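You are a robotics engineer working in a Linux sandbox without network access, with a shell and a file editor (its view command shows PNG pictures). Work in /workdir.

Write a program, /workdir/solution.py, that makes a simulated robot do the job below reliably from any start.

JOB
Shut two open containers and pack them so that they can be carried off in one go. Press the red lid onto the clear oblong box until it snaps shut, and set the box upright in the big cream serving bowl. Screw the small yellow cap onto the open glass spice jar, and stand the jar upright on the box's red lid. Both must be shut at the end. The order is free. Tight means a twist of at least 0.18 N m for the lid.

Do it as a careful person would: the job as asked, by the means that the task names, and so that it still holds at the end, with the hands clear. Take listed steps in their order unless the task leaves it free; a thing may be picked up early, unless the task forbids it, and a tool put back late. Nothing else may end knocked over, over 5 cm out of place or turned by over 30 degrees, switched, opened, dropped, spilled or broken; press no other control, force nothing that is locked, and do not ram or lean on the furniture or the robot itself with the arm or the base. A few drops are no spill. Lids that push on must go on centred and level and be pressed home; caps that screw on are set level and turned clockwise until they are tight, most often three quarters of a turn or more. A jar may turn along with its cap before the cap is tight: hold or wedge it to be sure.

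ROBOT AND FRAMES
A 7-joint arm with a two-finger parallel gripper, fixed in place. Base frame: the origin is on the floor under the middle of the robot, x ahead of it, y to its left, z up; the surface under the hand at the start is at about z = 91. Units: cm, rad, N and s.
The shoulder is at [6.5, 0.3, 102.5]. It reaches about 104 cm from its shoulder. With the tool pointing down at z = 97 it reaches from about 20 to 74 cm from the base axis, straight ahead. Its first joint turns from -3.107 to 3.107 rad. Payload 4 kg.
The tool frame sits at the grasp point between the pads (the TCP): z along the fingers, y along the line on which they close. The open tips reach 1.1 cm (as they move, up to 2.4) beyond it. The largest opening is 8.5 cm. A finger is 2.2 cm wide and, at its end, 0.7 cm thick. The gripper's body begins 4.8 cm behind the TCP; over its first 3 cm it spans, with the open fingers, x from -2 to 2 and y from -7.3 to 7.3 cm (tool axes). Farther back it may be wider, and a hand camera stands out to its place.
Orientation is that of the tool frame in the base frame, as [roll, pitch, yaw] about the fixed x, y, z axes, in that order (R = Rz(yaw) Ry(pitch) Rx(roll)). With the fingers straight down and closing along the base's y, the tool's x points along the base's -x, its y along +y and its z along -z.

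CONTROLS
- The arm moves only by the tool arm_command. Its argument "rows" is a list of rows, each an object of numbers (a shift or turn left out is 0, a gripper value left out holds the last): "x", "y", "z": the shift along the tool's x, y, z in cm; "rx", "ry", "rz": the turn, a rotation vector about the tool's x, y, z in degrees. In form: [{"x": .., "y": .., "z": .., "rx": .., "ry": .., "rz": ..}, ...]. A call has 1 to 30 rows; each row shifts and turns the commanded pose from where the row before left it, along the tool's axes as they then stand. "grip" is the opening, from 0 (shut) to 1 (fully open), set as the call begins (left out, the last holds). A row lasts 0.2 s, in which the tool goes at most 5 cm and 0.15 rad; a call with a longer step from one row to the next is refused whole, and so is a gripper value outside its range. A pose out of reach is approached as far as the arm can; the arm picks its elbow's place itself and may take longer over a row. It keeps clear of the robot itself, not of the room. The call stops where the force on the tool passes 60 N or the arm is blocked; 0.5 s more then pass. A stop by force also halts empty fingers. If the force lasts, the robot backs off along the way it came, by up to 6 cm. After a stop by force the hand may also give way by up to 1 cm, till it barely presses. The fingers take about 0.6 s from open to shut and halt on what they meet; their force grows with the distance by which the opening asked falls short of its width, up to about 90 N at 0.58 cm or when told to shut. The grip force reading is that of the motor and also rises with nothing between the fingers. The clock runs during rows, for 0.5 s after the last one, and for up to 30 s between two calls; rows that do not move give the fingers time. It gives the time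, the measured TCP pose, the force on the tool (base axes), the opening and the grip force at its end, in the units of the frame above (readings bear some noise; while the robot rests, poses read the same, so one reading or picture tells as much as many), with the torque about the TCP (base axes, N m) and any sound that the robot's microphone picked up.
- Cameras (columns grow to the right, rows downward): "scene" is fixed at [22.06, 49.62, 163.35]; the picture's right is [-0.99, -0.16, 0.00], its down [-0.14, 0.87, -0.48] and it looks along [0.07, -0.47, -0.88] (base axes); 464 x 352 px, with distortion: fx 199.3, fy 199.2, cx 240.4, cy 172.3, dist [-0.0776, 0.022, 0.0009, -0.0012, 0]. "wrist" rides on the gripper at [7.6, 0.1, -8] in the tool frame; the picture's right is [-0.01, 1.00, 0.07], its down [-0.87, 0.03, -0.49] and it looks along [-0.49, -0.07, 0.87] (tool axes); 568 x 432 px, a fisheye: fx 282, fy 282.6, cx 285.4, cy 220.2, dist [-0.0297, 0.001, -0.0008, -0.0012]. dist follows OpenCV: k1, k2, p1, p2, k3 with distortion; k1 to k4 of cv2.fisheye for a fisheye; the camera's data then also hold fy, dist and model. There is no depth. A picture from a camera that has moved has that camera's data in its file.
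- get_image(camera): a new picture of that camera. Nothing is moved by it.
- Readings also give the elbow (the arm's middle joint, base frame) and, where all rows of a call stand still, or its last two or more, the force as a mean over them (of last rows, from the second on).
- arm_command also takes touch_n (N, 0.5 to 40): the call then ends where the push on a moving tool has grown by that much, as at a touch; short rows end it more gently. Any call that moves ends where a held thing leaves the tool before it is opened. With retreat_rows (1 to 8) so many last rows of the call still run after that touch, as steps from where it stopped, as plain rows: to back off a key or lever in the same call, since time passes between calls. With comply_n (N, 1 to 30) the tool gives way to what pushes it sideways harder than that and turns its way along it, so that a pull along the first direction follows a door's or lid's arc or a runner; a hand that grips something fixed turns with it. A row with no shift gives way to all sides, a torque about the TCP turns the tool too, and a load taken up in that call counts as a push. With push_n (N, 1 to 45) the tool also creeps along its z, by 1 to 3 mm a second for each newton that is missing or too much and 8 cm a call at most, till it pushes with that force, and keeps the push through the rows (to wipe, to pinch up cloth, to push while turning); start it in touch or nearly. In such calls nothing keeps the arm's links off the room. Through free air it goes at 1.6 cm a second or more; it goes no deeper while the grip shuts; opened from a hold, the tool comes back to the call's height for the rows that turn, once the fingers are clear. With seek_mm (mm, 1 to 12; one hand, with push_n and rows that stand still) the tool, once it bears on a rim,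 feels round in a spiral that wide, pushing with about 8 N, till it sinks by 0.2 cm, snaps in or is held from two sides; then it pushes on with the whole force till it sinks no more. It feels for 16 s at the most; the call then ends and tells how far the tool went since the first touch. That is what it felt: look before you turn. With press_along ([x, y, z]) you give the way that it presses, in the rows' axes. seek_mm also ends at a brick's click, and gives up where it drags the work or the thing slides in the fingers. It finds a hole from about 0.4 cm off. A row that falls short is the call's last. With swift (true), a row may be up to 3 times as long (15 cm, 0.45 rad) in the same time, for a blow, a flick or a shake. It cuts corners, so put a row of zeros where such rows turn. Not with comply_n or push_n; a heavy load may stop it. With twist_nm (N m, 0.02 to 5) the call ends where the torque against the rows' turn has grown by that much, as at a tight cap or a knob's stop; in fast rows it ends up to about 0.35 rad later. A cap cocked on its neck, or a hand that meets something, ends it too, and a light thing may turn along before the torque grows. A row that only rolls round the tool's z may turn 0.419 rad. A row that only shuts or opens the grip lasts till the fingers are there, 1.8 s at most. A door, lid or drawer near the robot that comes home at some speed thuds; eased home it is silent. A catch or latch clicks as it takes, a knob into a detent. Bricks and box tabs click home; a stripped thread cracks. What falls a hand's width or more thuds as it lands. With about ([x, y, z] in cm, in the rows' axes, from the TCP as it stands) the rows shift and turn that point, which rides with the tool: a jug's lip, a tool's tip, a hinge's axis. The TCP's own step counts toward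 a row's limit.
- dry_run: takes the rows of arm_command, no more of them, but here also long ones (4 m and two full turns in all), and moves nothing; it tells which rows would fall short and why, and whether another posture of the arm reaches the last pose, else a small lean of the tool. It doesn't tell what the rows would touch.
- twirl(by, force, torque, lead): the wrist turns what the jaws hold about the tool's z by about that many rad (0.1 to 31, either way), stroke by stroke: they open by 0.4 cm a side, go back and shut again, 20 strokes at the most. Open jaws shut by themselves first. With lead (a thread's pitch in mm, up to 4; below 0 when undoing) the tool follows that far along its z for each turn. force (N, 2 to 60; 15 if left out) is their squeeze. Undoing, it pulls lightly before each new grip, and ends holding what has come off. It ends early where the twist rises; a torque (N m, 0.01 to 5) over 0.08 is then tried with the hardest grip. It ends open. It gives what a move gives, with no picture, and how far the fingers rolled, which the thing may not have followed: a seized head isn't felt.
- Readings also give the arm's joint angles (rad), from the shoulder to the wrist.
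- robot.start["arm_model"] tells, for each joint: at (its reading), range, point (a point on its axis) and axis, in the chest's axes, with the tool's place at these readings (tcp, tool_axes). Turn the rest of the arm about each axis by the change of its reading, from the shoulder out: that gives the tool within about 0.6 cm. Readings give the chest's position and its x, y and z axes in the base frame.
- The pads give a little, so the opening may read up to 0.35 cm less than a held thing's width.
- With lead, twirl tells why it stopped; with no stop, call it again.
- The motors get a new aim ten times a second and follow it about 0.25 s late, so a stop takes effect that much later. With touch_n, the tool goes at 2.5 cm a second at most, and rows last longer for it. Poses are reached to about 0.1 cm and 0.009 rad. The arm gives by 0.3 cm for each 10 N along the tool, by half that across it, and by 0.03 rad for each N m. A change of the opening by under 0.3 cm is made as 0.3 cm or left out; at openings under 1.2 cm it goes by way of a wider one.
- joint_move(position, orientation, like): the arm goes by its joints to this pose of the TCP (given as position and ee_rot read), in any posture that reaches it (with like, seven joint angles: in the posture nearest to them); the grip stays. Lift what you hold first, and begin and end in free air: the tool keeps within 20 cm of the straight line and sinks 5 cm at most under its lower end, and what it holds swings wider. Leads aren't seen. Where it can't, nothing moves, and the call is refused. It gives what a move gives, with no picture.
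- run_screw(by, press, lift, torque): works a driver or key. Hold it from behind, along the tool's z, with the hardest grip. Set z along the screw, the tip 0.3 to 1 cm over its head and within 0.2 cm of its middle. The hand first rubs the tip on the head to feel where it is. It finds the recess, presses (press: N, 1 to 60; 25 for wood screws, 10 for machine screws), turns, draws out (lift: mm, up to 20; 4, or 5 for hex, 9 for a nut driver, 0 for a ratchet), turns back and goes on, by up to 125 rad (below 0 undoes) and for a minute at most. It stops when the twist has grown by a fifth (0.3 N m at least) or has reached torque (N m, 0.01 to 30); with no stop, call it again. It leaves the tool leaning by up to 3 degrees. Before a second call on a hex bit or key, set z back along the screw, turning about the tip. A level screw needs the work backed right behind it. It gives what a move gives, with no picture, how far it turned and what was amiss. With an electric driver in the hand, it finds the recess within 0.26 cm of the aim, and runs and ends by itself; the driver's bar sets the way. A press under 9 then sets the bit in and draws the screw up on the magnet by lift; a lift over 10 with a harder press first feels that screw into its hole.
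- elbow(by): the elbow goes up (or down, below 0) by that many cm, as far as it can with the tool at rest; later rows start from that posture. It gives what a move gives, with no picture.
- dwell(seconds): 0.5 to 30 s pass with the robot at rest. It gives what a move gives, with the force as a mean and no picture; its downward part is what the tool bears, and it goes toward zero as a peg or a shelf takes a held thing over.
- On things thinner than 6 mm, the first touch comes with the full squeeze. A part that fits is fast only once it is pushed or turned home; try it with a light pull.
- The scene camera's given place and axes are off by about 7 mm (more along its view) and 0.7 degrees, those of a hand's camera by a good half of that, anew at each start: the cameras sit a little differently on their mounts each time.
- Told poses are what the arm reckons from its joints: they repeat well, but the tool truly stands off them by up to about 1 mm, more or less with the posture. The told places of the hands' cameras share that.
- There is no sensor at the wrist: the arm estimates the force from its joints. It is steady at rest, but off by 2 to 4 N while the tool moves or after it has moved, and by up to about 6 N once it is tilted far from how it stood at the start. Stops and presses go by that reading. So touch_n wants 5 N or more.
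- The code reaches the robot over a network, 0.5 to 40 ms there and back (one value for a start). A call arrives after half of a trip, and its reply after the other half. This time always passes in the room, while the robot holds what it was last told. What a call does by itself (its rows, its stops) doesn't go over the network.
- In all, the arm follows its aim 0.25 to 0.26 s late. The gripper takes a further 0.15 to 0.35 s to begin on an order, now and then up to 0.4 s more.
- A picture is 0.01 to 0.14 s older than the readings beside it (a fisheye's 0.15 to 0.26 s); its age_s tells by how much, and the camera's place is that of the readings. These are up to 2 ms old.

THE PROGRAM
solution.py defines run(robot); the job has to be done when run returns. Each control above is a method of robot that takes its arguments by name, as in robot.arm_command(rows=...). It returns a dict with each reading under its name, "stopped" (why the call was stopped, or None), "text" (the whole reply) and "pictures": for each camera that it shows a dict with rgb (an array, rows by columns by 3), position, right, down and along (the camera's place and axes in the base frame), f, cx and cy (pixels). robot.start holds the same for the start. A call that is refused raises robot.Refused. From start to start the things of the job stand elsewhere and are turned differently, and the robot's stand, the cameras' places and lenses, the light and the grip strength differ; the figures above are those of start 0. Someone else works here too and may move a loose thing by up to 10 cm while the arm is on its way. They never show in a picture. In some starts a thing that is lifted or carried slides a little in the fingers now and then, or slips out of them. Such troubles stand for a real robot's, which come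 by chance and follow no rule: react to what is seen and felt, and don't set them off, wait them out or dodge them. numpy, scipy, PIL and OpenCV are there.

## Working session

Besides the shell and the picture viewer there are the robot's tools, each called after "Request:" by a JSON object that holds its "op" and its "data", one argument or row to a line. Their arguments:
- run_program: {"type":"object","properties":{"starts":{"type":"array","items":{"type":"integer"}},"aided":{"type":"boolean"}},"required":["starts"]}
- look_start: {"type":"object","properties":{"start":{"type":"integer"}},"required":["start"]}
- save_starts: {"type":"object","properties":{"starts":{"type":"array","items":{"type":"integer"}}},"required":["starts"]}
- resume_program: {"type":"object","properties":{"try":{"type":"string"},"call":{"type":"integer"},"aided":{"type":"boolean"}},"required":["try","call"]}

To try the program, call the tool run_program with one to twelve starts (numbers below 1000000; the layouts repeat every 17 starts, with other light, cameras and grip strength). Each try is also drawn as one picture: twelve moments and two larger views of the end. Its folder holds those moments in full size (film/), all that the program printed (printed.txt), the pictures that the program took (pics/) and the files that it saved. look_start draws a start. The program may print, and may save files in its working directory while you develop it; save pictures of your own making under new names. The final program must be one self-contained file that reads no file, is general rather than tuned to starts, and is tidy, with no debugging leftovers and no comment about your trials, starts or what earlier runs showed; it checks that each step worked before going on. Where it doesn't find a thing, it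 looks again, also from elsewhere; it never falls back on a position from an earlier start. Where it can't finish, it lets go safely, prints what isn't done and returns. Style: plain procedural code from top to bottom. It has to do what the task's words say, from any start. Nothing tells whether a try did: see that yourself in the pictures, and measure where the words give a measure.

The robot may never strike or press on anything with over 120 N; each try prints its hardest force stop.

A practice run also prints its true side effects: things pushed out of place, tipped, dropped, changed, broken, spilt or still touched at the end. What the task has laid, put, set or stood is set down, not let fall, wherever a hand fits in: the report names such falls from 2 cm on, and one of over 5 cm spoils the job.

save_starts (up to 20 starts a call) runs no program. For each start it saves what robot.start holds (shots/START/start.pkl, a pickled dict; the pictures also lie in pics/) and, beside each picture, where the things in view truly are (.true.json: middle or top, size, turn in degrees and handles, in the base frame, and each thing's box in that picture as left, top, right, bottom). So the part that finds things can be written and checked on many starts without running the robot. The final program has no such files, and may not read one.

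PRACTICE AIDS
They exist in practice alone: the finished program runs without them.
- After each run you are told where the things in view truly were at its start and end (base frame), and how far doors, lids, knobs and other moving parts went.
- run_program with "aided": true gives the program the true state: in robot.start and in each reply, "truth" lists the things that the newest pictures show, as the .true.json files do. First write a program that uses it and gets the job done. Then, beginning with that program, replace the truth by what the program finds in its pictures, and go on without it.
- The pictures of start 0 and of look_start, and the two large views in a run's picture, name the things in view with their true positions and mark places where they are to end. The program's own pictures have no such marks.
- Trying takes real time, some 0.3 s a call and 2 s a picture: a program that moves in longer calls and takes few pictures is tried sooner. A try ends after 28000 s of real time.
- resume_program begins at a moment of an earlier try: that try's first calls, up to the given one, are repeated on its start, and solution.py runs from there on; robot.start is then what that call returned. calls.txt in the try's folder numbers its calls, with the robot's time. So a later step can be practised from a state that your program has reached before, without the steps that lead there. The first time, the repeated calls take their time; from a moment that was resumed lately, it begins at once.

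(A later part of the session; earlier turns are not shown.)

```bash
cd /workdir && cat src/1_head.py src/2_vision.py
```

```text
"""Shut the food box and the spice jar, then stack bowl, box and jar.

Lengths are in cm and angles in degrees.
A thing's pose is [x, y, z of its top, yaw, roll, pitch, extra half length, extra half width].
A hand pose is the pair (TCP, tool axes); a hold is such a pair in the held thing's own axes.
Once shut, the box goes by its lid and the jar by its cap, which are easier to see.
"""
from itertools import groupby, product

import cv2
import numpy as np
from scipy.optimize import least_squares
from scipy.spatial.transform import Rotation
from scipy.stats import theilslopes

UP = np.array([0.0, 0.0, 1.0])
SHOULDER = np.array([6.5, 0.3, 102.5])
UPPER_ARM, FOREARM, HAND = 42.1, 31.4, 31.0
FULL_OPENING = 8.5

# Outlines as half length, half width and corner radius; heights of the tops over the counter.
SHAPE = {"lid": (8.42, 4.86, 2.95), "box": (7.85, 4.22, 2.35), "cap": (1.85, 1.85, 1.85),
         "jar": (1.6, 1.6, 1.6), "bowl": (12.4, 12.4, 12.4)}
HEIGHT = {"lid": 2.68, "box": 6.05, "cap": 1.8, "jar": 10.0, "bowl": 9.9}
SHUT_BOX, SHUT_JAR = 6.76, 10.35
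BOX_IN_BOWL = 2.35          # how high over the counter the bowl's wall bears the box
SKIRT, TAB = 1.68, 1.0      # depth of the lid's skirt, and of its two end tabs below that
RIM, RECESS = 1.2, 0.37     # width of the lid's raised rim, and depth of the flat inside it
FLANGE = 0.45               # how far the box's bright flange lies under its top
SPICE = 3.0                 # how far under the jar's lip the spice shows
TALLEST = 19                # clutter is mapped up to this height

arm = {}       # the newest readings, and what the hand holds
things = {}    # each thing's pose
tall = {}      # each thing's present height from foot to top
world = {}     # the counter's height and edge, the clutter on it, and the camera's mount


class Trouble(Exception):
    """A step did not work."""


# ---------------------------------------------------------------- geometry

def turned(axis, angle):
    return Rotation.from_rotvec(np.asarray(axis, float) * np.radians(angle)).as_matrix()


def heading(angle):
    return np.array([np.cos(np.radians(angle)), np.sin(np.radians(angle)), 0.0])


def bearing(vector):
    return np.degrees(np.arctan2(vector[1], vector[0]))


def wrap(angle, period=360.0):
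    return (angle + period / 2) % period - period / 2


def apart(a, b):
    """The level distance between places."""
    return np.linalg.norm(a[..., :2] - b[..., :2], axis=-1)


def upright(place, top, yaw=0.0):
    return np.r_[place[:2], top, yaw, 0, 0, 0, 0]


def axes_of(pose):
    return Rotation.from_euler("xyz", [pose[4], pose[5], pose[3]], degrees=True).as_matrix()


def pointing(yaw, lean=0.0):
    """Tool axes with the camera towards yaw and the fingers down, or leaning that way."""
    return turned(UP, yaw) @ turned((0, 1, 0), -lean) @ np.diag([1.0, -1.0, -1.0])


def hand_on(pose, hold, lift=0.0):
    """Where the hand is when it has this hold on a thing at this pose."""
    axes = axes_of(pose)
    return pose[:3] + axes @ hold[0] + lift * UP, axes @ hold[1]


def hold_of(pose):
    """The hold that the hand, as it stands, has on a thing at this pose."""
    axes = axes_of(pose)
    return (arm["tcp"] - pose[:3]) @ axes, axes.T @ arm["tool"]


def held_pose(tcp, tool):
    """Where the held thing is when the hand is here."""
    axes = tool @ arm["hold"][1].T
    roll, pitch, yaw = Rotation.from_matrix(axes).as_euler("xyz", degrees=True)
    return np.r_[tcp - axes @ arm["hold"][0], yaw, roll, pitch, things[arm["held"]][6:]]


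def tip_reach(width):
    """How far the finger tips stand beyond the TCP at this opening."""
    return np.sqrt(5.75 ** 2 - (width / 2 - 0.55) ** 2) - 3.38


def ring(kind, count=72):
    """Evenly spaced points and outward normals of a thing's outline, in its own axes."""
    a, b, r = SHAPE[kind]
    angle = np.radians(np.arange(0.25, 361, 0.5))
    normal = np.c_[np.cos(angle), np.sin(angle)]
    dense = np.sign(normal) * [a - r, b - r] + r * normal
    run = np.r_[0, np.cumsum(np.linalg.norm(np.diff(dense, axis=0), axis=1))]
    at = np.linspace(0, run[720], count, endpoint=False)
    x, y, nx, ny = (np.interp(at, run, column) for column in np.c_[dense, normal].T)
    return np.c_[x, y, 0 * x], np.c_[nx, ny, 0 * x]


def shell(kind, pose):
    """Points all over a thing's outer wall."""
    points, normals = ring(kind, 12 if kind in ("cap", "jar") else 48)
    flare = {"bowl": 0.1, "lid": 0.1, "jar": 0.55}.get(kind, 0.3)
    taper = {"bowl": 7.0, "box": 1.2, "lid": 0.2 * tall[kind]}.get(kind, 0.0)
    rings = [points + (flare - taper * share ** 3) * normals - share * tall[kind] * UP
             for share in np.linspace(0, 1, 6)]
    return pose[:3] + np.vstack(rings) @ axes_of(pose).T


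def outside_of(kind, pose, points):
    """How far points lie outside a thing's outline, seen from above."""
    a, b, r = SHAPE[kind]
    over = np.abs((points - pose[:3]) @ turned(UP, pose[3]))[..., :2] - [a - r, b - r]
    return np.linalg.norm(np.maximum(over, 0), axis=-1) + np.minimum(over.max(-1), 0) - r


def from_edge(points):
    """How far points lie behind the counter's front edge."""
    return points[..., 0] - np.polyval(world["edge"], points[..., 1])

# ---------------------------------------------------------------- pictures

def camera_of(view, mount=None):
    """The hand camera's place and axes, corrected for how it truly sits on its bracket."""
    mount = world["mount"] if mount is None else mount
    eye = view["eye"] + view["tool"] @ mount[:3]
    return eye, turned(mount[3:], 1.0) @ view["axes"]


def project(view, points, mount=None):
    eye, axes = camera_of(view, mount)
    q = (points - eye) @ axes.T
    radius = np.hypot(q[..., 0], q[..., 1]) + 1e-9
    angle = np.arctan2(radius, q[..., 2])
    bent = angle * np.polyval(np.r_[view["dist"][3::-1], 1.0], np.minimum(angle, 1.4) ** 2)
    return view["middle"] + view["focal"] * q[..., :2] * (bent / radius)[..., None]


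def sample(image, pixels):
    return cv2.remap(image, pixels.astype(np.float32), None, cv2.INTER_LINEAR)


def grown(mask, radius):
    disc = cv2.getStructuringElement(cv2.MORPH_ELLIPSE, (2 * radius + 1, 2 * radius + 1))
    return cv2.dilate(mask.astype(np.uint8), disc) > 0


def open_sight(view, tcp, width, load):
    """1 where the picture shows the room; 0 on the hand, on its load and outside the lens circle."""
    rows, columns = view["grey"].shape
    hidden = np.ones((rows, columns), np.uint8)
    cv2.circle(hidden, tuple(int(c) for c in view["middle"]), int(0.49 * columns), 0, -1)
    hidden[[0, -1]] = hidden[:, [0, -1]] = 1
    half, tip = width / 2, tip_reach(width)
    finger = [(1.1, half, tip), (1.1, half + 0.8, tip), (1.1, half + 1.7, tip - 1.5),
              (1.1, half, tip - 4), (1.1, half + 1.9, tip - 4)]
    links = [(1.9, half + 0.2, tip - 3.8), (1.9, half + 3.4, tip - 3.8), (1.9, 0.9, -7), (1.9, 7.4, -7)]
    for part in (finger, links):
        for side in (1, -1):
            corners = np.array([(face * x, side * y, z) for x, y, z in part for face in (1, -1)])
            between = (corners[:, None] + corners[None]).reshape(-1, 3) / 2
            pixels = project(view, tcp + between @ view["tool"].T)
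            cv2.fillConvexPoly(hidden, cv2.convexHull(pixels.astype(np.int32)), 1)
    if load is not None:
        cv2.fillConvexPoly(hidden, cv2.convexHull(project(view, load).astype(np.int32)), 1)
    return (~grown(hidden, 7)).astype(np.float32)


def make_view(picture, tcp, tool, width, load=None):
    rgb = cv2.GaussianBlur(picture["rgb"].astype(np.float32), (0, 0), 0.8) + 8
    red, green, blue = cv2.split(np.log(rgb))
    view = {"eye": np.array(picture["position"], float), "tool": tool,
            "axes": np.array([picture["right"], picture["down"], picture["along"]], float),
            "focal": np.array([picture["f"], picture.get("fy", picture["f"])]),
            "middle": np.array([picture["cx"], picture["cy"]]), "dist": np.array(picture["dist"], float),
            "colour": np.log(rgb), "grey": (red + green + blue) / 3,
            "red": red - green - 0.5 * np.maximum(green - blue, 0)}
    view["open"] = open_sight(view, tcp, width, load)
    plain = (view["open"] > 0) & (view["red"] < 0.3)
    lit = plain & (view["grey"] >= np.percentile(view["grey"][plain], 55))
    view["counter"] = counter = np.median(view["colour"][lit], axis=0)
    view["warm"] = red - green - np.median((red - green)[lit])
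    view["yellow"] = green - blue - np.median((green - blue)[lit])
    r, g, b = cv2.split(np.exp(view["colour"] - counter))
    view["lid"], view["cap"] = r - g, g - b
    return view


# ---------------------------------------------------------------- finding things

def evidence(kind, view, grid, cell):
    """What speaks for a thing on a level grid, the lie of edges and its colour, and how much each cell counts."""
    pixels = project(view, grid)
    weight, colour = sample(view["open"], pixels), np.zeros(grid.shape[:2])
    if kind == "lid":
        return np.clip((sample(view["red"], pixels) - 0.25) / 0.2, 0, 1)[..., None], weight
    if kind == "cap":
        return np.clip((sample(view["yellow"], pixels) - 0.45) / 0.25, 0, 1)[..., None], weight
    if kind == "jar":
        yellow, warm = (sample(view[hue], project(view, grid - SPICE * UP)) for hue in ("yellow", "warm"))
        rays = grid - SPICE * UP - view["eye"]
        past_cap = np.linalg.norm(np.cross(things["cap"][:3] - UP - view["eye"], rays), axis=2) / np.linalg.norm(rays, axis=2)
        colour = np.clip((yellow - 0.08) / 0.15, 0, 1) * (warm > 0) * (warm < yellow + 0.12) * (past_cap > 2.6)
    weight *= sample((~grown(view["red"] > 0.4, 6)).astype(np.float32), pixels)
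    grey = cv2.GaussianBlur(sample(view["grey"], pixels), (0, 0), 0.8)
    gx, gy = cv2.Sobel(grey, -1, 1, 0), cv2.Sobel(grey, -1, 0, 1)
    edges = np.dstack([gx * gx - gy * gy, 2 * gx * gy]) / (gx * gx + gy * gy + 0.005)[..., None]
    return np.dstack([cv2.GaussianBlur(edges, (0, 0), 0.24 / cell), colour]), weight


def stencils(kind, yaw, cell):
    """The patterns that a thing's parts leave in its evidence; a perfect match scores 1."""
    a, b, r = SHAPE[kind]
    reach = int((np.hypot(a - r, b - r) + r + 2.6) / cell)
    x, y = np.meshgrid(*[np.arange(-reach, reach + 1) * cell] * 2)
    c, s, _ = heading(yaw)
    x, y = c * x + s * y, c * y - s * x
    u, v = np.abs(x) - (a - r), np.abs(y) - (b - r)
    outside = np.hypot(np.maximum(u, 0), np.maximum(v, 0)) + np.minimum(np.maximum(u, v), 0) - r
    inner, outer = outside < 0, (outside > 1.2) & (outside < 2.4)
    patch = (inner / inner.sum() - outer / outer.sum())[..., None]
    if kind in ("lid", "cap"):
        return [patch]
    ny, nx = np.gradient(outside, cell)
    band = np.exp(-0.5 * (outside / (0.6 * cell)) ** 2)
    sides = [band * ((u > v) == end) * ((x if end else y) * sign > 0) for end in (0, 1) for sign in (1, -1)]
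    rims = [np.dstack([nx * nx - ny * ny, 2 * nx * ny, 0 * x]) * (side / side.sum())[..., None]
            for side in ([band] if kind == "bowl" else sides)]
    return rims + [patch * (0, 0, 1)] * (4 if kind == "jar" else 0)


def search(kind, views, low, high, top, skip=()):
    """The best match for a thing between two corners: its rough pose and its score."""
    cell = {"lid": 0.4, "bowl": 0.4}.get(kind, 0.2)
    level = top - {"lid": 0.7, "cap": 0.6, "bowl": 0}.get(kind, FLANGE)
    border = len(stencils(kind, 0, cell)[0]) // 2
    xs, ys = (np.arange(low[i] - border * cell, high[i] + border * cell, cell) for i in (0, 1))
    grid = np.dstack(np.meshgrid(xs, ys, [level]))
    total, count = 0, 0
    for view in views:
        found, weight = evidence(kind, view, grid, cell)
        ray = view["eye"] - grid
        weight = weight * (ray[..., 2] / np.linalg.norm(ray, axis=2)) ** 2
        total, count = total + found * weight[..., None], count + weight[..., None]
    mean = (total / np.maximum(count, min(0.3 * len(views), 1))).astype(np.float32)
    if kind == "box":
        mean /= np.sqrt(cv2.GaussianBlur((mean ** 2).sum(2), (0, 0), 1.5 / cell))[..., None] * 2 + 0.2
    middles = grid[border:-border, border:-border]
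    allowed = np.ones(middles.shape[:2], bool)
    for place, radius in skip:
        allowed &= apart(middles, place) > radius
    best, pose = -np.inf, None
    for yaw in np.arange(0, 180, {"box": 3, "lid": 5}.get(kind, 180)):
        parts = [cv2.matchTemplate(mean, part.astype(np.float32), cv2.TM_CCORR) for part in stencils(kind, yaw, cell)]
        score = np.prod(np.maximum(parts, 0.01), axis=0) ** (1 / len(parts))
        score[~allowed] = -1
        at = np.unravel_index(np.argmax(score), score.shape)
        if score[at] > best:
            best, pose = float(score[at]), upright(middles[at], top, yaw)
    return pose, best


def silhouette(kind, pose, eye):
    """The points of a thing that form its outline from this eye, in its own axes, and their normals."""
    points, normals = ring(kind, 32 if kind in ("cap", "jar") else 96)
    levels = {"lid": [(0.4, 0), (0.12, 0.12), (0, 0.4), (0, SKIRT)],
              "cap": [(0.1, 0), (0, 0.1), (0, HEIGHT["cap"])], "box": [(0, FLANGE)], "jar": [(0, 0.4)]}.get(kind, [(0, 0)])
    rings = [points - inset * normals - depth * UP for inset, depth in levels]
    if kind == "lid":
        tab = (np.abs(points[:, 1:2]) < 2.7)
        rings.append(np.where(tab, points + 0.05 * normals - (SKIRT + TAB) * UP, rings[-1]))
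    rings = np.array(rings)
    ray = rings - (eye - pose[:3]) @ axes_of(pose)
    outermost = np.argmax((ray * normals).sum(2) / np.maximum(-ray[..., 2], 0.1), axis=0)
    return rings[outermost, np.arange(len(points))], normals


def placed(pose, points, normals):
    return pose[:3] + (points + normals * [pose[6], pose[7], 0]) @ axes_of(pose).T


def trace(kind, pose, view, span):
    """Look across the expected outline, up to span to each side, for the true one in a picture."""
    points, normals = silhouette(kind, pose, camera_of(view)[0])
    expected = project(view, placed(pose, points, normals))
    outward = (project(view, placed(pose, points + 0.1 * normals, normals)) - expected) / 0.1
    along = project(view, placed(pose, points + 0.1 * np.cross(UP, normals), normals)) - expected
    across = along[:, ::-1] * [1, -1] / np.linalg.norm(along, axis=1, keepdims=True)
    offsets = np.arange(-span - 0.6, span + 0.61, 0.04)
    lines = expected[:, None] + offsets[None, :, None] * outward[:, None]
    image = view[{"lid": "lid", "cap": "cap", "bowl": "colour"}.get(kind, "grey")]
    spread = (-3, -2, -1, 0, 1, 2, 3) if kind in ("box", "bowl") else (-1, 0, 1)
    profile = np.mean([sample(image, lines + k * along[:, None]) for k in spread], axis=0)
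    profile = cv2.GaussianBlur(profile, (21, 1), 2.2)
    slope = np.gradient(profile, 0.04, axis=1)
    if kind == "bowl":
        strength, least = np.linalg.norm(slope, axis=2), 0.2
    elif kind in ("box", "jar"):
        strength, least = np.gradient(slope, 0.04, axis=1) * (-1 if kind == "box" else 1), 0.4
    else:
        strength, least = -slope, 0.2
    near = np.exp(-0.5 * (offsets / span) ** 2) * (np.abs(offsets) <= span)
    crest = (strength >= np.roll(strength, 1, axis=1)) & (strength >= np.roll(strength, -1, axis=1))
    peak = np.clip(np.argmax(strength * crest * near, axis=1), 1, len(offsets) - 2)
    before, at, after = (strength[np.arange(len(peak)), peak + k] for k in (-1, 0, 1))
    shift = offsets[peak] + 0.02 * (after - before) / np.maximum(2 * at - before - after, 1e-6)
    seen = expected + shift[:, None] * outward
    visible = sample(view["open"], expected[None])[0] > 0.99
    good = visible & (at > least) & (near[peak] > 0)
    good[good] &= sample(view["open"], np.clip(seen, -9, 9999)[None])[0][good] > 0.99
    return {"view": view, "points": points[good], "normals": normals[good], "seen": seen[good],
            "across": across[good], "visible": int(visible.sum())}


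def misfit(traced, pose, mount=None):
    pixels = project(traced["view"], placed(pose, traced["points"], traced["normals"]), mount)
    return ((pixels - traced["seen"]) * traced["across"]).sum(1)


def facing(views, pose):
    """The views that look steeply enough on this place."""
    return [v for v in views if apart(v["eye"], pose) < 0.85 * (v["eye"][2] - pose[2])]


def fit(poses, slack, views, spans=(0.9, 0.5, 0.3), mount_slack=(0,) * 6):
    """Fit the things' outlines, and the camera's mount if it has slack, to the pictures.

    slack tells for each figure of each pose how far it may be off; 0 keeps it fixed.
    Returns the poses, the mount and for each thing the share of its outline that matches.
    """
    kinds = list(poses)
    first = np.concatenate([world["mount"]] + [poses[kind] for kind in kinds])
    scale = np.concatenate([mount_slack] + [slack[kind] for kind in kinds]).astype(float)
    free = scale > 0

    def unpack(steps):
        full = first.copy()
        full[free] += steps * scale[free]
        return dict(zip(kinds, full[6:].reshape(-1, 8))), full[:6]

    def residuals(steps):
        now, mount = unpack(steps)
        errors = np.concatenate([[]] + [misfit(t, now[kind], mount) for kind, t in traces])
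        return np.r_[np.sign(errors) * np.sqrt(np.log1p((errors / soft) ** 2)), steps]

    steps = np.zeros(free.sum())
    for span in spans:
        now, mount = unpack(steps)
        kept, world["mount"], soft = world["mount"], mount, max(0.8, 3 * span)
        traces = [(kind, trace(kind, now[kind], view, span)) for kind in kinds
                  for view in (facing(views, now[kind]) or views)]
        world["mount"] = kept
        steps = least_squares(residuals, steps, diff_step=None, max_nfev=15).x
    now, mount = unpack(steps)
    share = {}
    for kind in kinds:
        own = [t for k, t in traces if k == kind]
        matched = sum((np.abs(misfit(t, now[kind], mount)) < 1.6).sum() for t in own)
        share[kind] = matched / max(sum(t["visible"] for t in own), 12)
    return now, mount, share


def bare_counter(view):
    """1 where the picture shows nothing but the counter, lit or in shadow."""
    change = view["colour"] - view["counter"]
    shade = change.mean(2)
    tint = np.abs(change - shade[..., None]).max(2)
    contrast = cv2.morphologyEx(view["grey"], cv2.MORPH_GRADIENT, np.ones((3, 3), np.uint8))
    smooth = ~grown((shade < -0.9) | (tint > 0.22) | (contrast > 0.12), 13)
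    count, patches = cv2.connectedComponents(smooth.astype(np.uint8))
    alike = [n for n in range(1, count) if np.median((shade - 2 * tint)[patches == n]) > -0.5]
    return view["open"] * grown(np.isin(patches, alike), 12)


def map_counter(views):
    """Carve away all space through which bare counter is seen; what is left standing is clutter."""
    grid = np.dstack(np.meshgrid(np.arange(25.0, 96), np.arange(-70.0, 61), [world["counter"]]))
    masks = [bare_counter(view) for view in views]
    layers = []
    for height in range(TALLEST):
        free, sightings = 0, 0
        for view, mask in zip(views, masks):
            pixels = project(view, grid + height * UP)
            free, sightings = free + (sample(mask, pixels) > 0.9), sightings + sample(view["open"], pixels)
        if height == 0:
            agreed = free > np.maximum(0.5 * sightings, 1)
            first = grid[np.arange(len(grid)), np.argmax(agreed, axis=1)][agreed.any(1)]
            world["edge"] = theilslopes(first[:, 0], first[:, 1], method="joint")[:2]
            world["bare"] = grid[free > 0]
            covered = (free == 0) & (sightings > 0.5) & (from_edge(grid) > 3)
            standing = grown(~grown(~covered, 1), 1)
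        standing = standing & (free == 0)
        layers.append(grid[standing] + height * UP)
    clutter = np.vstack(layers[1:])
    for kind, pose in things.items():
        clutter = clutter[outside_of(kind, pose, clutter) > (3.5 if kind == "jar" else 1.5)]
    world["clutter"] = clutter
```

```bash
cd /workdir && cat src/3_motion.py src/4_look.py
```

```text
# ---------------------------------------------------------------- reach and room

def posture(tcp, tool):
    """The arm's stretch, the wrist's bend and the hand's roll at this hand pose, with the elbow up."""
    wrist = tcp - HAND * tool[:, 2] - SHOULDER
    stretch = np.linalg.norm(wrist)
    kink = np.arccos(np.clip((stretch ** 2 + FOREARM ** 2 - UPPER_ARM ** 2) / (2 * FOREARM * stretch), -1, 1))
    forearm = turned(heading(bearing(wrist) + 90), np.degrees(kink)) @ wrist / stretch @ tool
    return stretch, np.degrees(np.arccos(forearm[2])), bearing(forearm)


def strain(tcp, tool):
    """0 where the arm reaches with ease, 1 near its limits, and growing fast beyond them."""
    stretch, bend, roll = posture(tcp, tool)
    return max((stretch - 68) / 4, (bend - 105) / 8, (25 - bend) / 10, (abs(roll) - 110) / 40, 0) ** 4


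def obstacles(*without):
    return np.vstack([world["clutter"]] + [shell(k, pose) for k, pose in things.items() if k not in without])


def room(tcp, tool, width, points):
    """How far the hand stays from these points."""
    half = width / 2
    low = np.array([(-1.1, -half - 1.4, -2), (-2, -max(half + 3.3, 5), -7.5), (-5.7, -4.2, -17), (-4.5, -4.5, -30)])
    high = np.c_[(1.1, 2, 10.3, 4.5), -low[:, 1], (tip_reach(width), tip_reach(width) - 3.2, -7.5, -17)]
    local = ((points[apart(points, tcp) < 26] - tcp) @ tool)[:, None]
    return np.linalg.norm(local - np.clip(local, low, high), axis=2).min(initial=9.0)


def room_for(kind, pose, points):
    """How far a thing at this pose stays from these points."""
    over = np.maximum(pose[2] - tall[kind] - points[:, 2], 0)
    return np.hypot(np.maximum(outside_of(kind, pose, points) - 0.4, 0), 1.5 * over).min(initial=9.0)


def crowding(gap):
    return max(3.0 - gap, 0) ** 3 / 4


def crowded(tcp, tool, points):
    """What speaks against the hand and its load being here, among these points."""
    cost = crowding(room(tcp, tool, arm["width"], points))
    if arm["held"]:
        load = held_pose(tcp, tool)
        cost += crowding(room_for(arm["held"], load, points)) + 0.1 * max(5 - from_edge(load), 0)
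    return cost


def awkwardness(pose, hold, width, points, lift):
    """What speaks against coming down from this height to this hold on a thing."""
    hands = [hand_on(pose, hold, height) for height in (0, lift)]
    return strain(*hands[1]) + crowding(min(room(*hand, width, points) for hand in hands))


def within_reach(tcp, tool):
    """The hand pose drawn in towards the robot as far as need be."""
    while posture(tcp, tool)[0] > 71.5 and apart(tcp, SHOULDER) > 20:
        tcp = tcp - 0.25 * heading(bearing(tcp - SHOULDER))
    return tcp, tool


def swing(start, goal, step, bow=0.0):
    """Hand poses that ease from start to goal round the robot, without winding the wrist past its stop."""
    ends = np.array([(bearing(tcp - SHOULDER), apart(tcp, SHOULDER), tcp[2]) for tcp, _ in (start, goal)])
    yaws = [end[0] + wrap(bearing(tool[:, 1]) + 90 - end[0]) for end, (_, tool) in zip(ends, (start, goal))]
    spin = yaws[1] - yaws[0]
    rest = Rotation.from_matrix(start[1].T @ turned(UP, -spin) @ goal[1]).as_rotvec(degrees=True)
    length = 1.15 * np.linalg.norm(goal[0] - start[0]) + 2 * abs(bow)
    count = int(max(length / step, (abs(spin) + np.linalg.norm(rest)) / 6.3)) + 1
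    even = np.arange(1, count + 1) / count
    poses = []
    for share in 0.5 * even + 0.25 * (1 - np.cos(np.pi * even)):
        angle, radius, height = ends[0] + share * (ends[1] - ends[0])
        place = SHOULDER + (radius + bow * np.sin(np.pi * share)) * heading(angle)
        poses.append((np.r_[place[:2], height], turned(UP, share * spin) @ start[1] @ turned(rest, share)))
    return poses


def route(goal):
    """A low way to the goal that keeps the hand and its load clear, and the load over the counter."""
    start, held = (arm["tcp"], arm["tool"]), arm["held"]
    points, step = obstacles(held), 2.0 if held else 3.2
    lowest = min(start[0][2], goal[0][2])
    lifts = np.arange(1.5, max(world["counter"] + TALLEST + 12 - lowest, 2), 1.5)
    best, least = None, np.inf
    for cost, lift, bow in sorted((0.2 * lift + 0.1 * abs(bow), lift, bow) for lift in lifts for bow in (0, -5, -10, 5)):
        if cost >= least:
            break
        first, last = (within_reach(np.r_[tcp[:2], max(tcp[2], lowest + lift)], tool) for tcp, tool in (start, goal))
        poses = swing(start, first, step) + swing(first, last, step, bow) + swing(last, goal, step)
        for tcp, tool in poses:
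            stretch, bend, _ = posture(tcp, tool)
            cost += crowded(tcp, tool, points) + 5 * max(stretch - 72, 0) + max(bend - 116, 0)
            if cost >= least:
                break
        if cost < least:
            best, least = poses, cost
    return best


# ---------------------------------------------------------------- moving

def read(reply):
    arm.update(tcp=np.array(reply["position"], float), tool=Rotation.from_euler("xyz", reply["ee_rot"]).as_matrix(),
               width=min(reply["width"], FULL_OPENING), push=reply["wrist_force"][2],
               roll=np.degrees(reply["joint angles"][6]))
    dev_reply(reply) #D
    return reply


def follow(robot, poses, **options):
    """Move through hand poses, one row each. Tells whether a touch that was asked for ended the move."""
    rows, tcp, tool = [], arm["tcp"], arm["tool"]
    for next_tcp, next_tool in poses:
        turn = Rotation.from_matrix(tool.T @ next_tool).as_rotvec(degrees=True)
        rows.append(dict(zip(("x", "y", "z", "rx", "ry", "rz"), np.r_[(next_tcp - tcp) @ tool, turn].tolist())))
        tcp, tool = next_tcp, next_tool
    for first in range(0, len(rows), 30):
        stopped = read(robot.arm_command(rows=rows[first:first + 30], **options))["stopped"]
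        if stopped and "touch_n" in options and "asked" in stopped:
            return True
        if stopped:
            raise Trouble(stopped)
    return False


def glide(robot, tcp, tool=None, step=1.0, **options):
    """Move in a straight line."""
    turn = np.zeros(3) if tool is None else Rotation.from_matrix(arm["tool"].T @ tool).as_rotvec(degrees=True)
    count = int(max(np.linalg.norm(tcp - arm["tcp"]) / step, np.linalg.norm(turn) / min(8 * step, 8))) + 1
    return follow(robot, [(arm["tcp"] + share * (tcp - arm["tcp"]), arm["tool"] @ turned(turn, share))
                          for share in np.arange(1, count + 1) / count], **options)


def settle(robot, tcp, tool, within):
    """Move to a hand pose nearby and correct what the joints' friction leaves of the way."""
    glide(robot, tcp, tool, 0.5)
    for _ in range(20):
        if np.all(np.abs(tcp - arm["tcp"]) <= within):
            break
        if arm["push"] > 12:
            raise Trouble("something is in the hand's way")
        glide(robot, arm["tcp"] + 0.8 * (tcp - arm["tcp"]))


def travel(robot, tcp, tool):
    for _ in range(2):
        follow(robot, route((tcp, tool)) + [(tcp, tool)])
        if np.linalg.norm(tcp - arm["tcp"]) < 1 and np.trace(tool.T @ arm["tool"]) > 2.995:
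            return
    raise Trouble("the arm fell short of its aim")


def rise(robot, height, step=1.0):
    glide(robot, *within_reach(arm["tcp"] + height * UP, arm["tool"]), step)


def feel(robot, way, step=0.06):
    """Go this way slowly till something bears the hand, and tell whether it did."""
    return glide(robot, arm["tcp"] + way, step=step, touch_n=5)


def ease_off(robot):
    """Take back a push, so that the hand does not plunge when it lets go."""
    for _ in range(8):
        if arm["push"] < 5:
            break
        read(robot.arm_command(rows=[{"z": -0.035 * arm["push"]}] * 2))


def set_opening(robot, width):
    read(robot.arm_command(rows=[{}], grip=float(np.clip(width / FULL_OPENING, 0, 1))))


# ---------------------------------------------------------------- looking

AREA = ((35, -62), (86, 55))
# The hand's bearing and distance from the shoulder, its lean and its turn for each picture of the counter.
SURVEY = ((36, 44, 17, 0), (12, 44, 17, 0), (-12, 44, 17, 0), (-36, 44, 17, 0), (-36, 58, 17, -65),
          (-8, 58, 17, -65), (-24, 68, 30, 0), (-2, 68, 30, 0), (-4, 58, 17, 65), (26, 58, 17, 65))
SLACK = {"lid": (2, 2, 2, 10, 5, 5, 0.2, 0.2), "box": (1, 1, 0, 5, 0, 0, 0.2, 0.2), "cap": (2, 2, 0, 0, 0, 0, 0.1, 0.1),
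         "jar": (0.5, 0.5, 0, 0, 0, 0, 0, 0), "bowl": (2, 2, 1, 0, 0, 0, 0.4, 0.4)}
LEAST_SCORE = {"lid": 0.4, "box": 0.4, "cap": 0.4, "jar": 0.28, "bowl": 0.55}
LEAST_SHARE = {"lid": 0.75, "box": 0.5, "cap": 0.75, "jar": 0.4, "bowl": 0.6}


def snap(robot):
    load = shell(arm["held"], held_pose(arm["tcp"], arm["tool"])) if arm["held"] else None
    picture = robot.get_image(camera="wrist")["pictures"]["wrist"]
    dev_picture(picture, load) #D
    return make_view(picture, arm["tcp"], arm["tool"], arm["width"], load)


def leaning(angle, lean, turn):
    return pointing(angle, lean) @ turned(UP, -turn)


def unwind(robot):
    """Bring the arm high over the counter into a posture with the elbow up and the wrist in mid range."""
    rise(robot, max(world["counter"] + 30 - arm["tcp"][2], 0), 3.0)
    angle = bearing(arm["tcp"] - SHOULDER)
    place = np.r_[(SHOULDER + 42 * heading(angle))[:2], world["counter"] + 30]
    read(robot.joint_move(position=place.tolist(), like=[float(np.radians(angle)), 0.3, 0, 1.3, 0, 1.5, 0],
                          orientation=Rotation.from_matrix(pointing(angle, 15)).as_euler("xyz").tolist()))


def survey(robot, shift=0):
    """Pictures of the whole counter."""
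    unwind(robot)
    views = []
    for angle, radius, lean, turn in SURVEY:
        place = SHOULDER + radius * heading(angle + shift)
        travel(robot, np.r_[place[:2], world["counter"] + 28], leaning(angle + shift, lean, turn))
        views.append(snap(robot))
    return views


def look_at(robot, kind, turn):
    """A picture from close above a thing, aimed past whatever the hand holds."""
    target, points = things[kind][:3] - tall[kind] / 2 * UP, obstacles(arm["held"])
    angle, lowest = bearing(target - SHOULDER), max(world["counter"] + 22.5, things[kind][2] + 11 + SHAPE[kind][0] / 2)
    eye, sight = np.array([8.0, 0.0, -8.0]), np.array([-0.42 if kind == "jar" else -0.16, 0.0, 1.0])
    if arm["held"]:
        lowest += tall[arm["held"]]
        sight[:2] = 0, -0.11 * ((held_pose(arm["tcp"], arm["tool"])[:3] - arm["tcp"]) @ arm["tool"])[1]
    options = []
    for height, lean in product(lowest + np.arange(0, 12, 2), range(0, 60, 3)):
        tool = leaning(angle, lean, turn)
        tcp = target - tool @ (eye + sight * (target[2] - height - tool[2] @ eye) / (tool[2] @ sight))
        options.append((0.05 * height + 0.02 * lean + strain(tcp, tool) + crowded(tcp, tool, points), tcp, tool))
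    travel(robot, *min(options, key=lambda option: option[0])[1:])
    return snap(robot)


def taken_places(kind):
    """Places where a pale or brown thing can't be, as another thing stands there."""
    return [(things["bowl"], SHAPE["bowl"][0])] if kind in ("box", "jar") else []


def refine(kind, pose, views):
    """The thing's exact pose near this rough one, or None if its outline isn't there."""
    spans = (1.5, 0.9, 0.5, 0.3) if kind == "lid" else (0.7, 0.5, 0.3)
    found, _, share = fit({kind: pose}, {kind: SLACK[kind]}, views, spans)
    dev_pose("refine share %.2f" % share[kind], kind, found[kind]) #D
    return found[kind] if share[kind] > LEAST_SHARE[kind] else None


def spot(kind, views):
    """The thing's pose if the pictures show it anywhere near where it is expected, or None."""
    guess = things[kind]
    pose, score = search(kind, views, guess[:2] - 13, guess[:2] + 13, guess[2], taken_places(kind))
    print("   spot", kind, round(score, 2)) #D
    return refine(kind, pose, views) if score > LEAST_SCORE[kind] else None


def locate(robot, kind):
    """Look closely at a thing from two sides. Where it isn't found, survey the counter anew."""
    ruled_out = []
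    for attempt in range(5):
        turn = (70 if arm["roll"] > 0 else -70) * (1 - 0.08 * attempt)
        guess, pose = things[kind], spot(kind, [look_at(robot, kind, turn), look_at(robot, kind, -turn)])
        if pose is None:
            print("TROUBLE lost sight of", kind, DEV["truth"].get(kind)) #D
            if attempt: raise SystemExit #D
            views = survey(robot, 6 * (-1) ** attempt)
            things[kind] = search(kind, views, *AREA, world["counter"] + tall[kind], taken_places(kind) + ruled_out)[0]
            ruled_out.append((things[kind], 5))
            map_counter(views)
            continue
        things[kind] = pose
        if apart(pose, guess) < 4:
            return pose
    raise Trouble(f"the {kind} is nowhere to be seen")


def still_there(kind, view):
    """Whether this picture shows the thing where it was last seen."""
    known = things[kind]
    if kind == "jar":
        there = search(kind, [view], known[:2] - 0.6, known[:2] + 0.7, known[2])[1] > LEAST_SCORE[kind]
    else:
        pose = refine(kind, known, [view])
        there = pose is not None and apart(pose, known) < 0.6 and abs(wrap(pose[3] - known[3])) < 2.5
    if there != dev_unmoved(kind) and DEV["truth"] or not there: print("CHECK", there, kind, "truly unmoved" if dev_unmoved(kind) else "truly moved") #D
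    return there


def take_stock(robot):
    """Find the things, the counter and the clutter, and how the camera sits on the hand."""
    for shift in (0, 6, -6):
        views = survey(robot, shift)
        rough = {kind: search(kind, views, *AREA, world["counter"] + HEIGHT[kind])[0] for kind in ("lid", "cap", "bowl")}
        slack = {kind: (2, 2, 2, SLACK[kind][3], 0, 0, *SLACK[kind][6:]) for kind in rough}
        found, mount, share = fit(rough, slack, views, (1.5, 0.9, 0.5, 0.3), (0.4, 0.4, 0.4, 0.5, 0.5, 0.5))
        if share["lid"] > 0.7:
            things.update(found)
            world.update(mount=mount, counter=found["lid"][2] - HEIGHT["lid"])
            for kind in ("box", "jar"):
                things[kind] = search(kind, views, *AREA, world["counter"] + HEIGHT[kind], taken_places(kind))[0]
            map_counter(views)
            set_counter(world["counter"])
            for kind in things: dev_pose("survey", kind, things[kind]) #D
            locate(robot, "jar")
            locate(robot, "box")
            return
    raise Trouble("the lid is nowhere to be seen")


def set_counter(height):
    """Take over a better measure of the counter's height."""
    change = height - world["counter"]
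    world["counter"] = height
    world["mount"][2] -= change
    world["clutter"][:, 2] += change
    for kind, pose in things.items():
        pose[2] = height + tall[kind]
```

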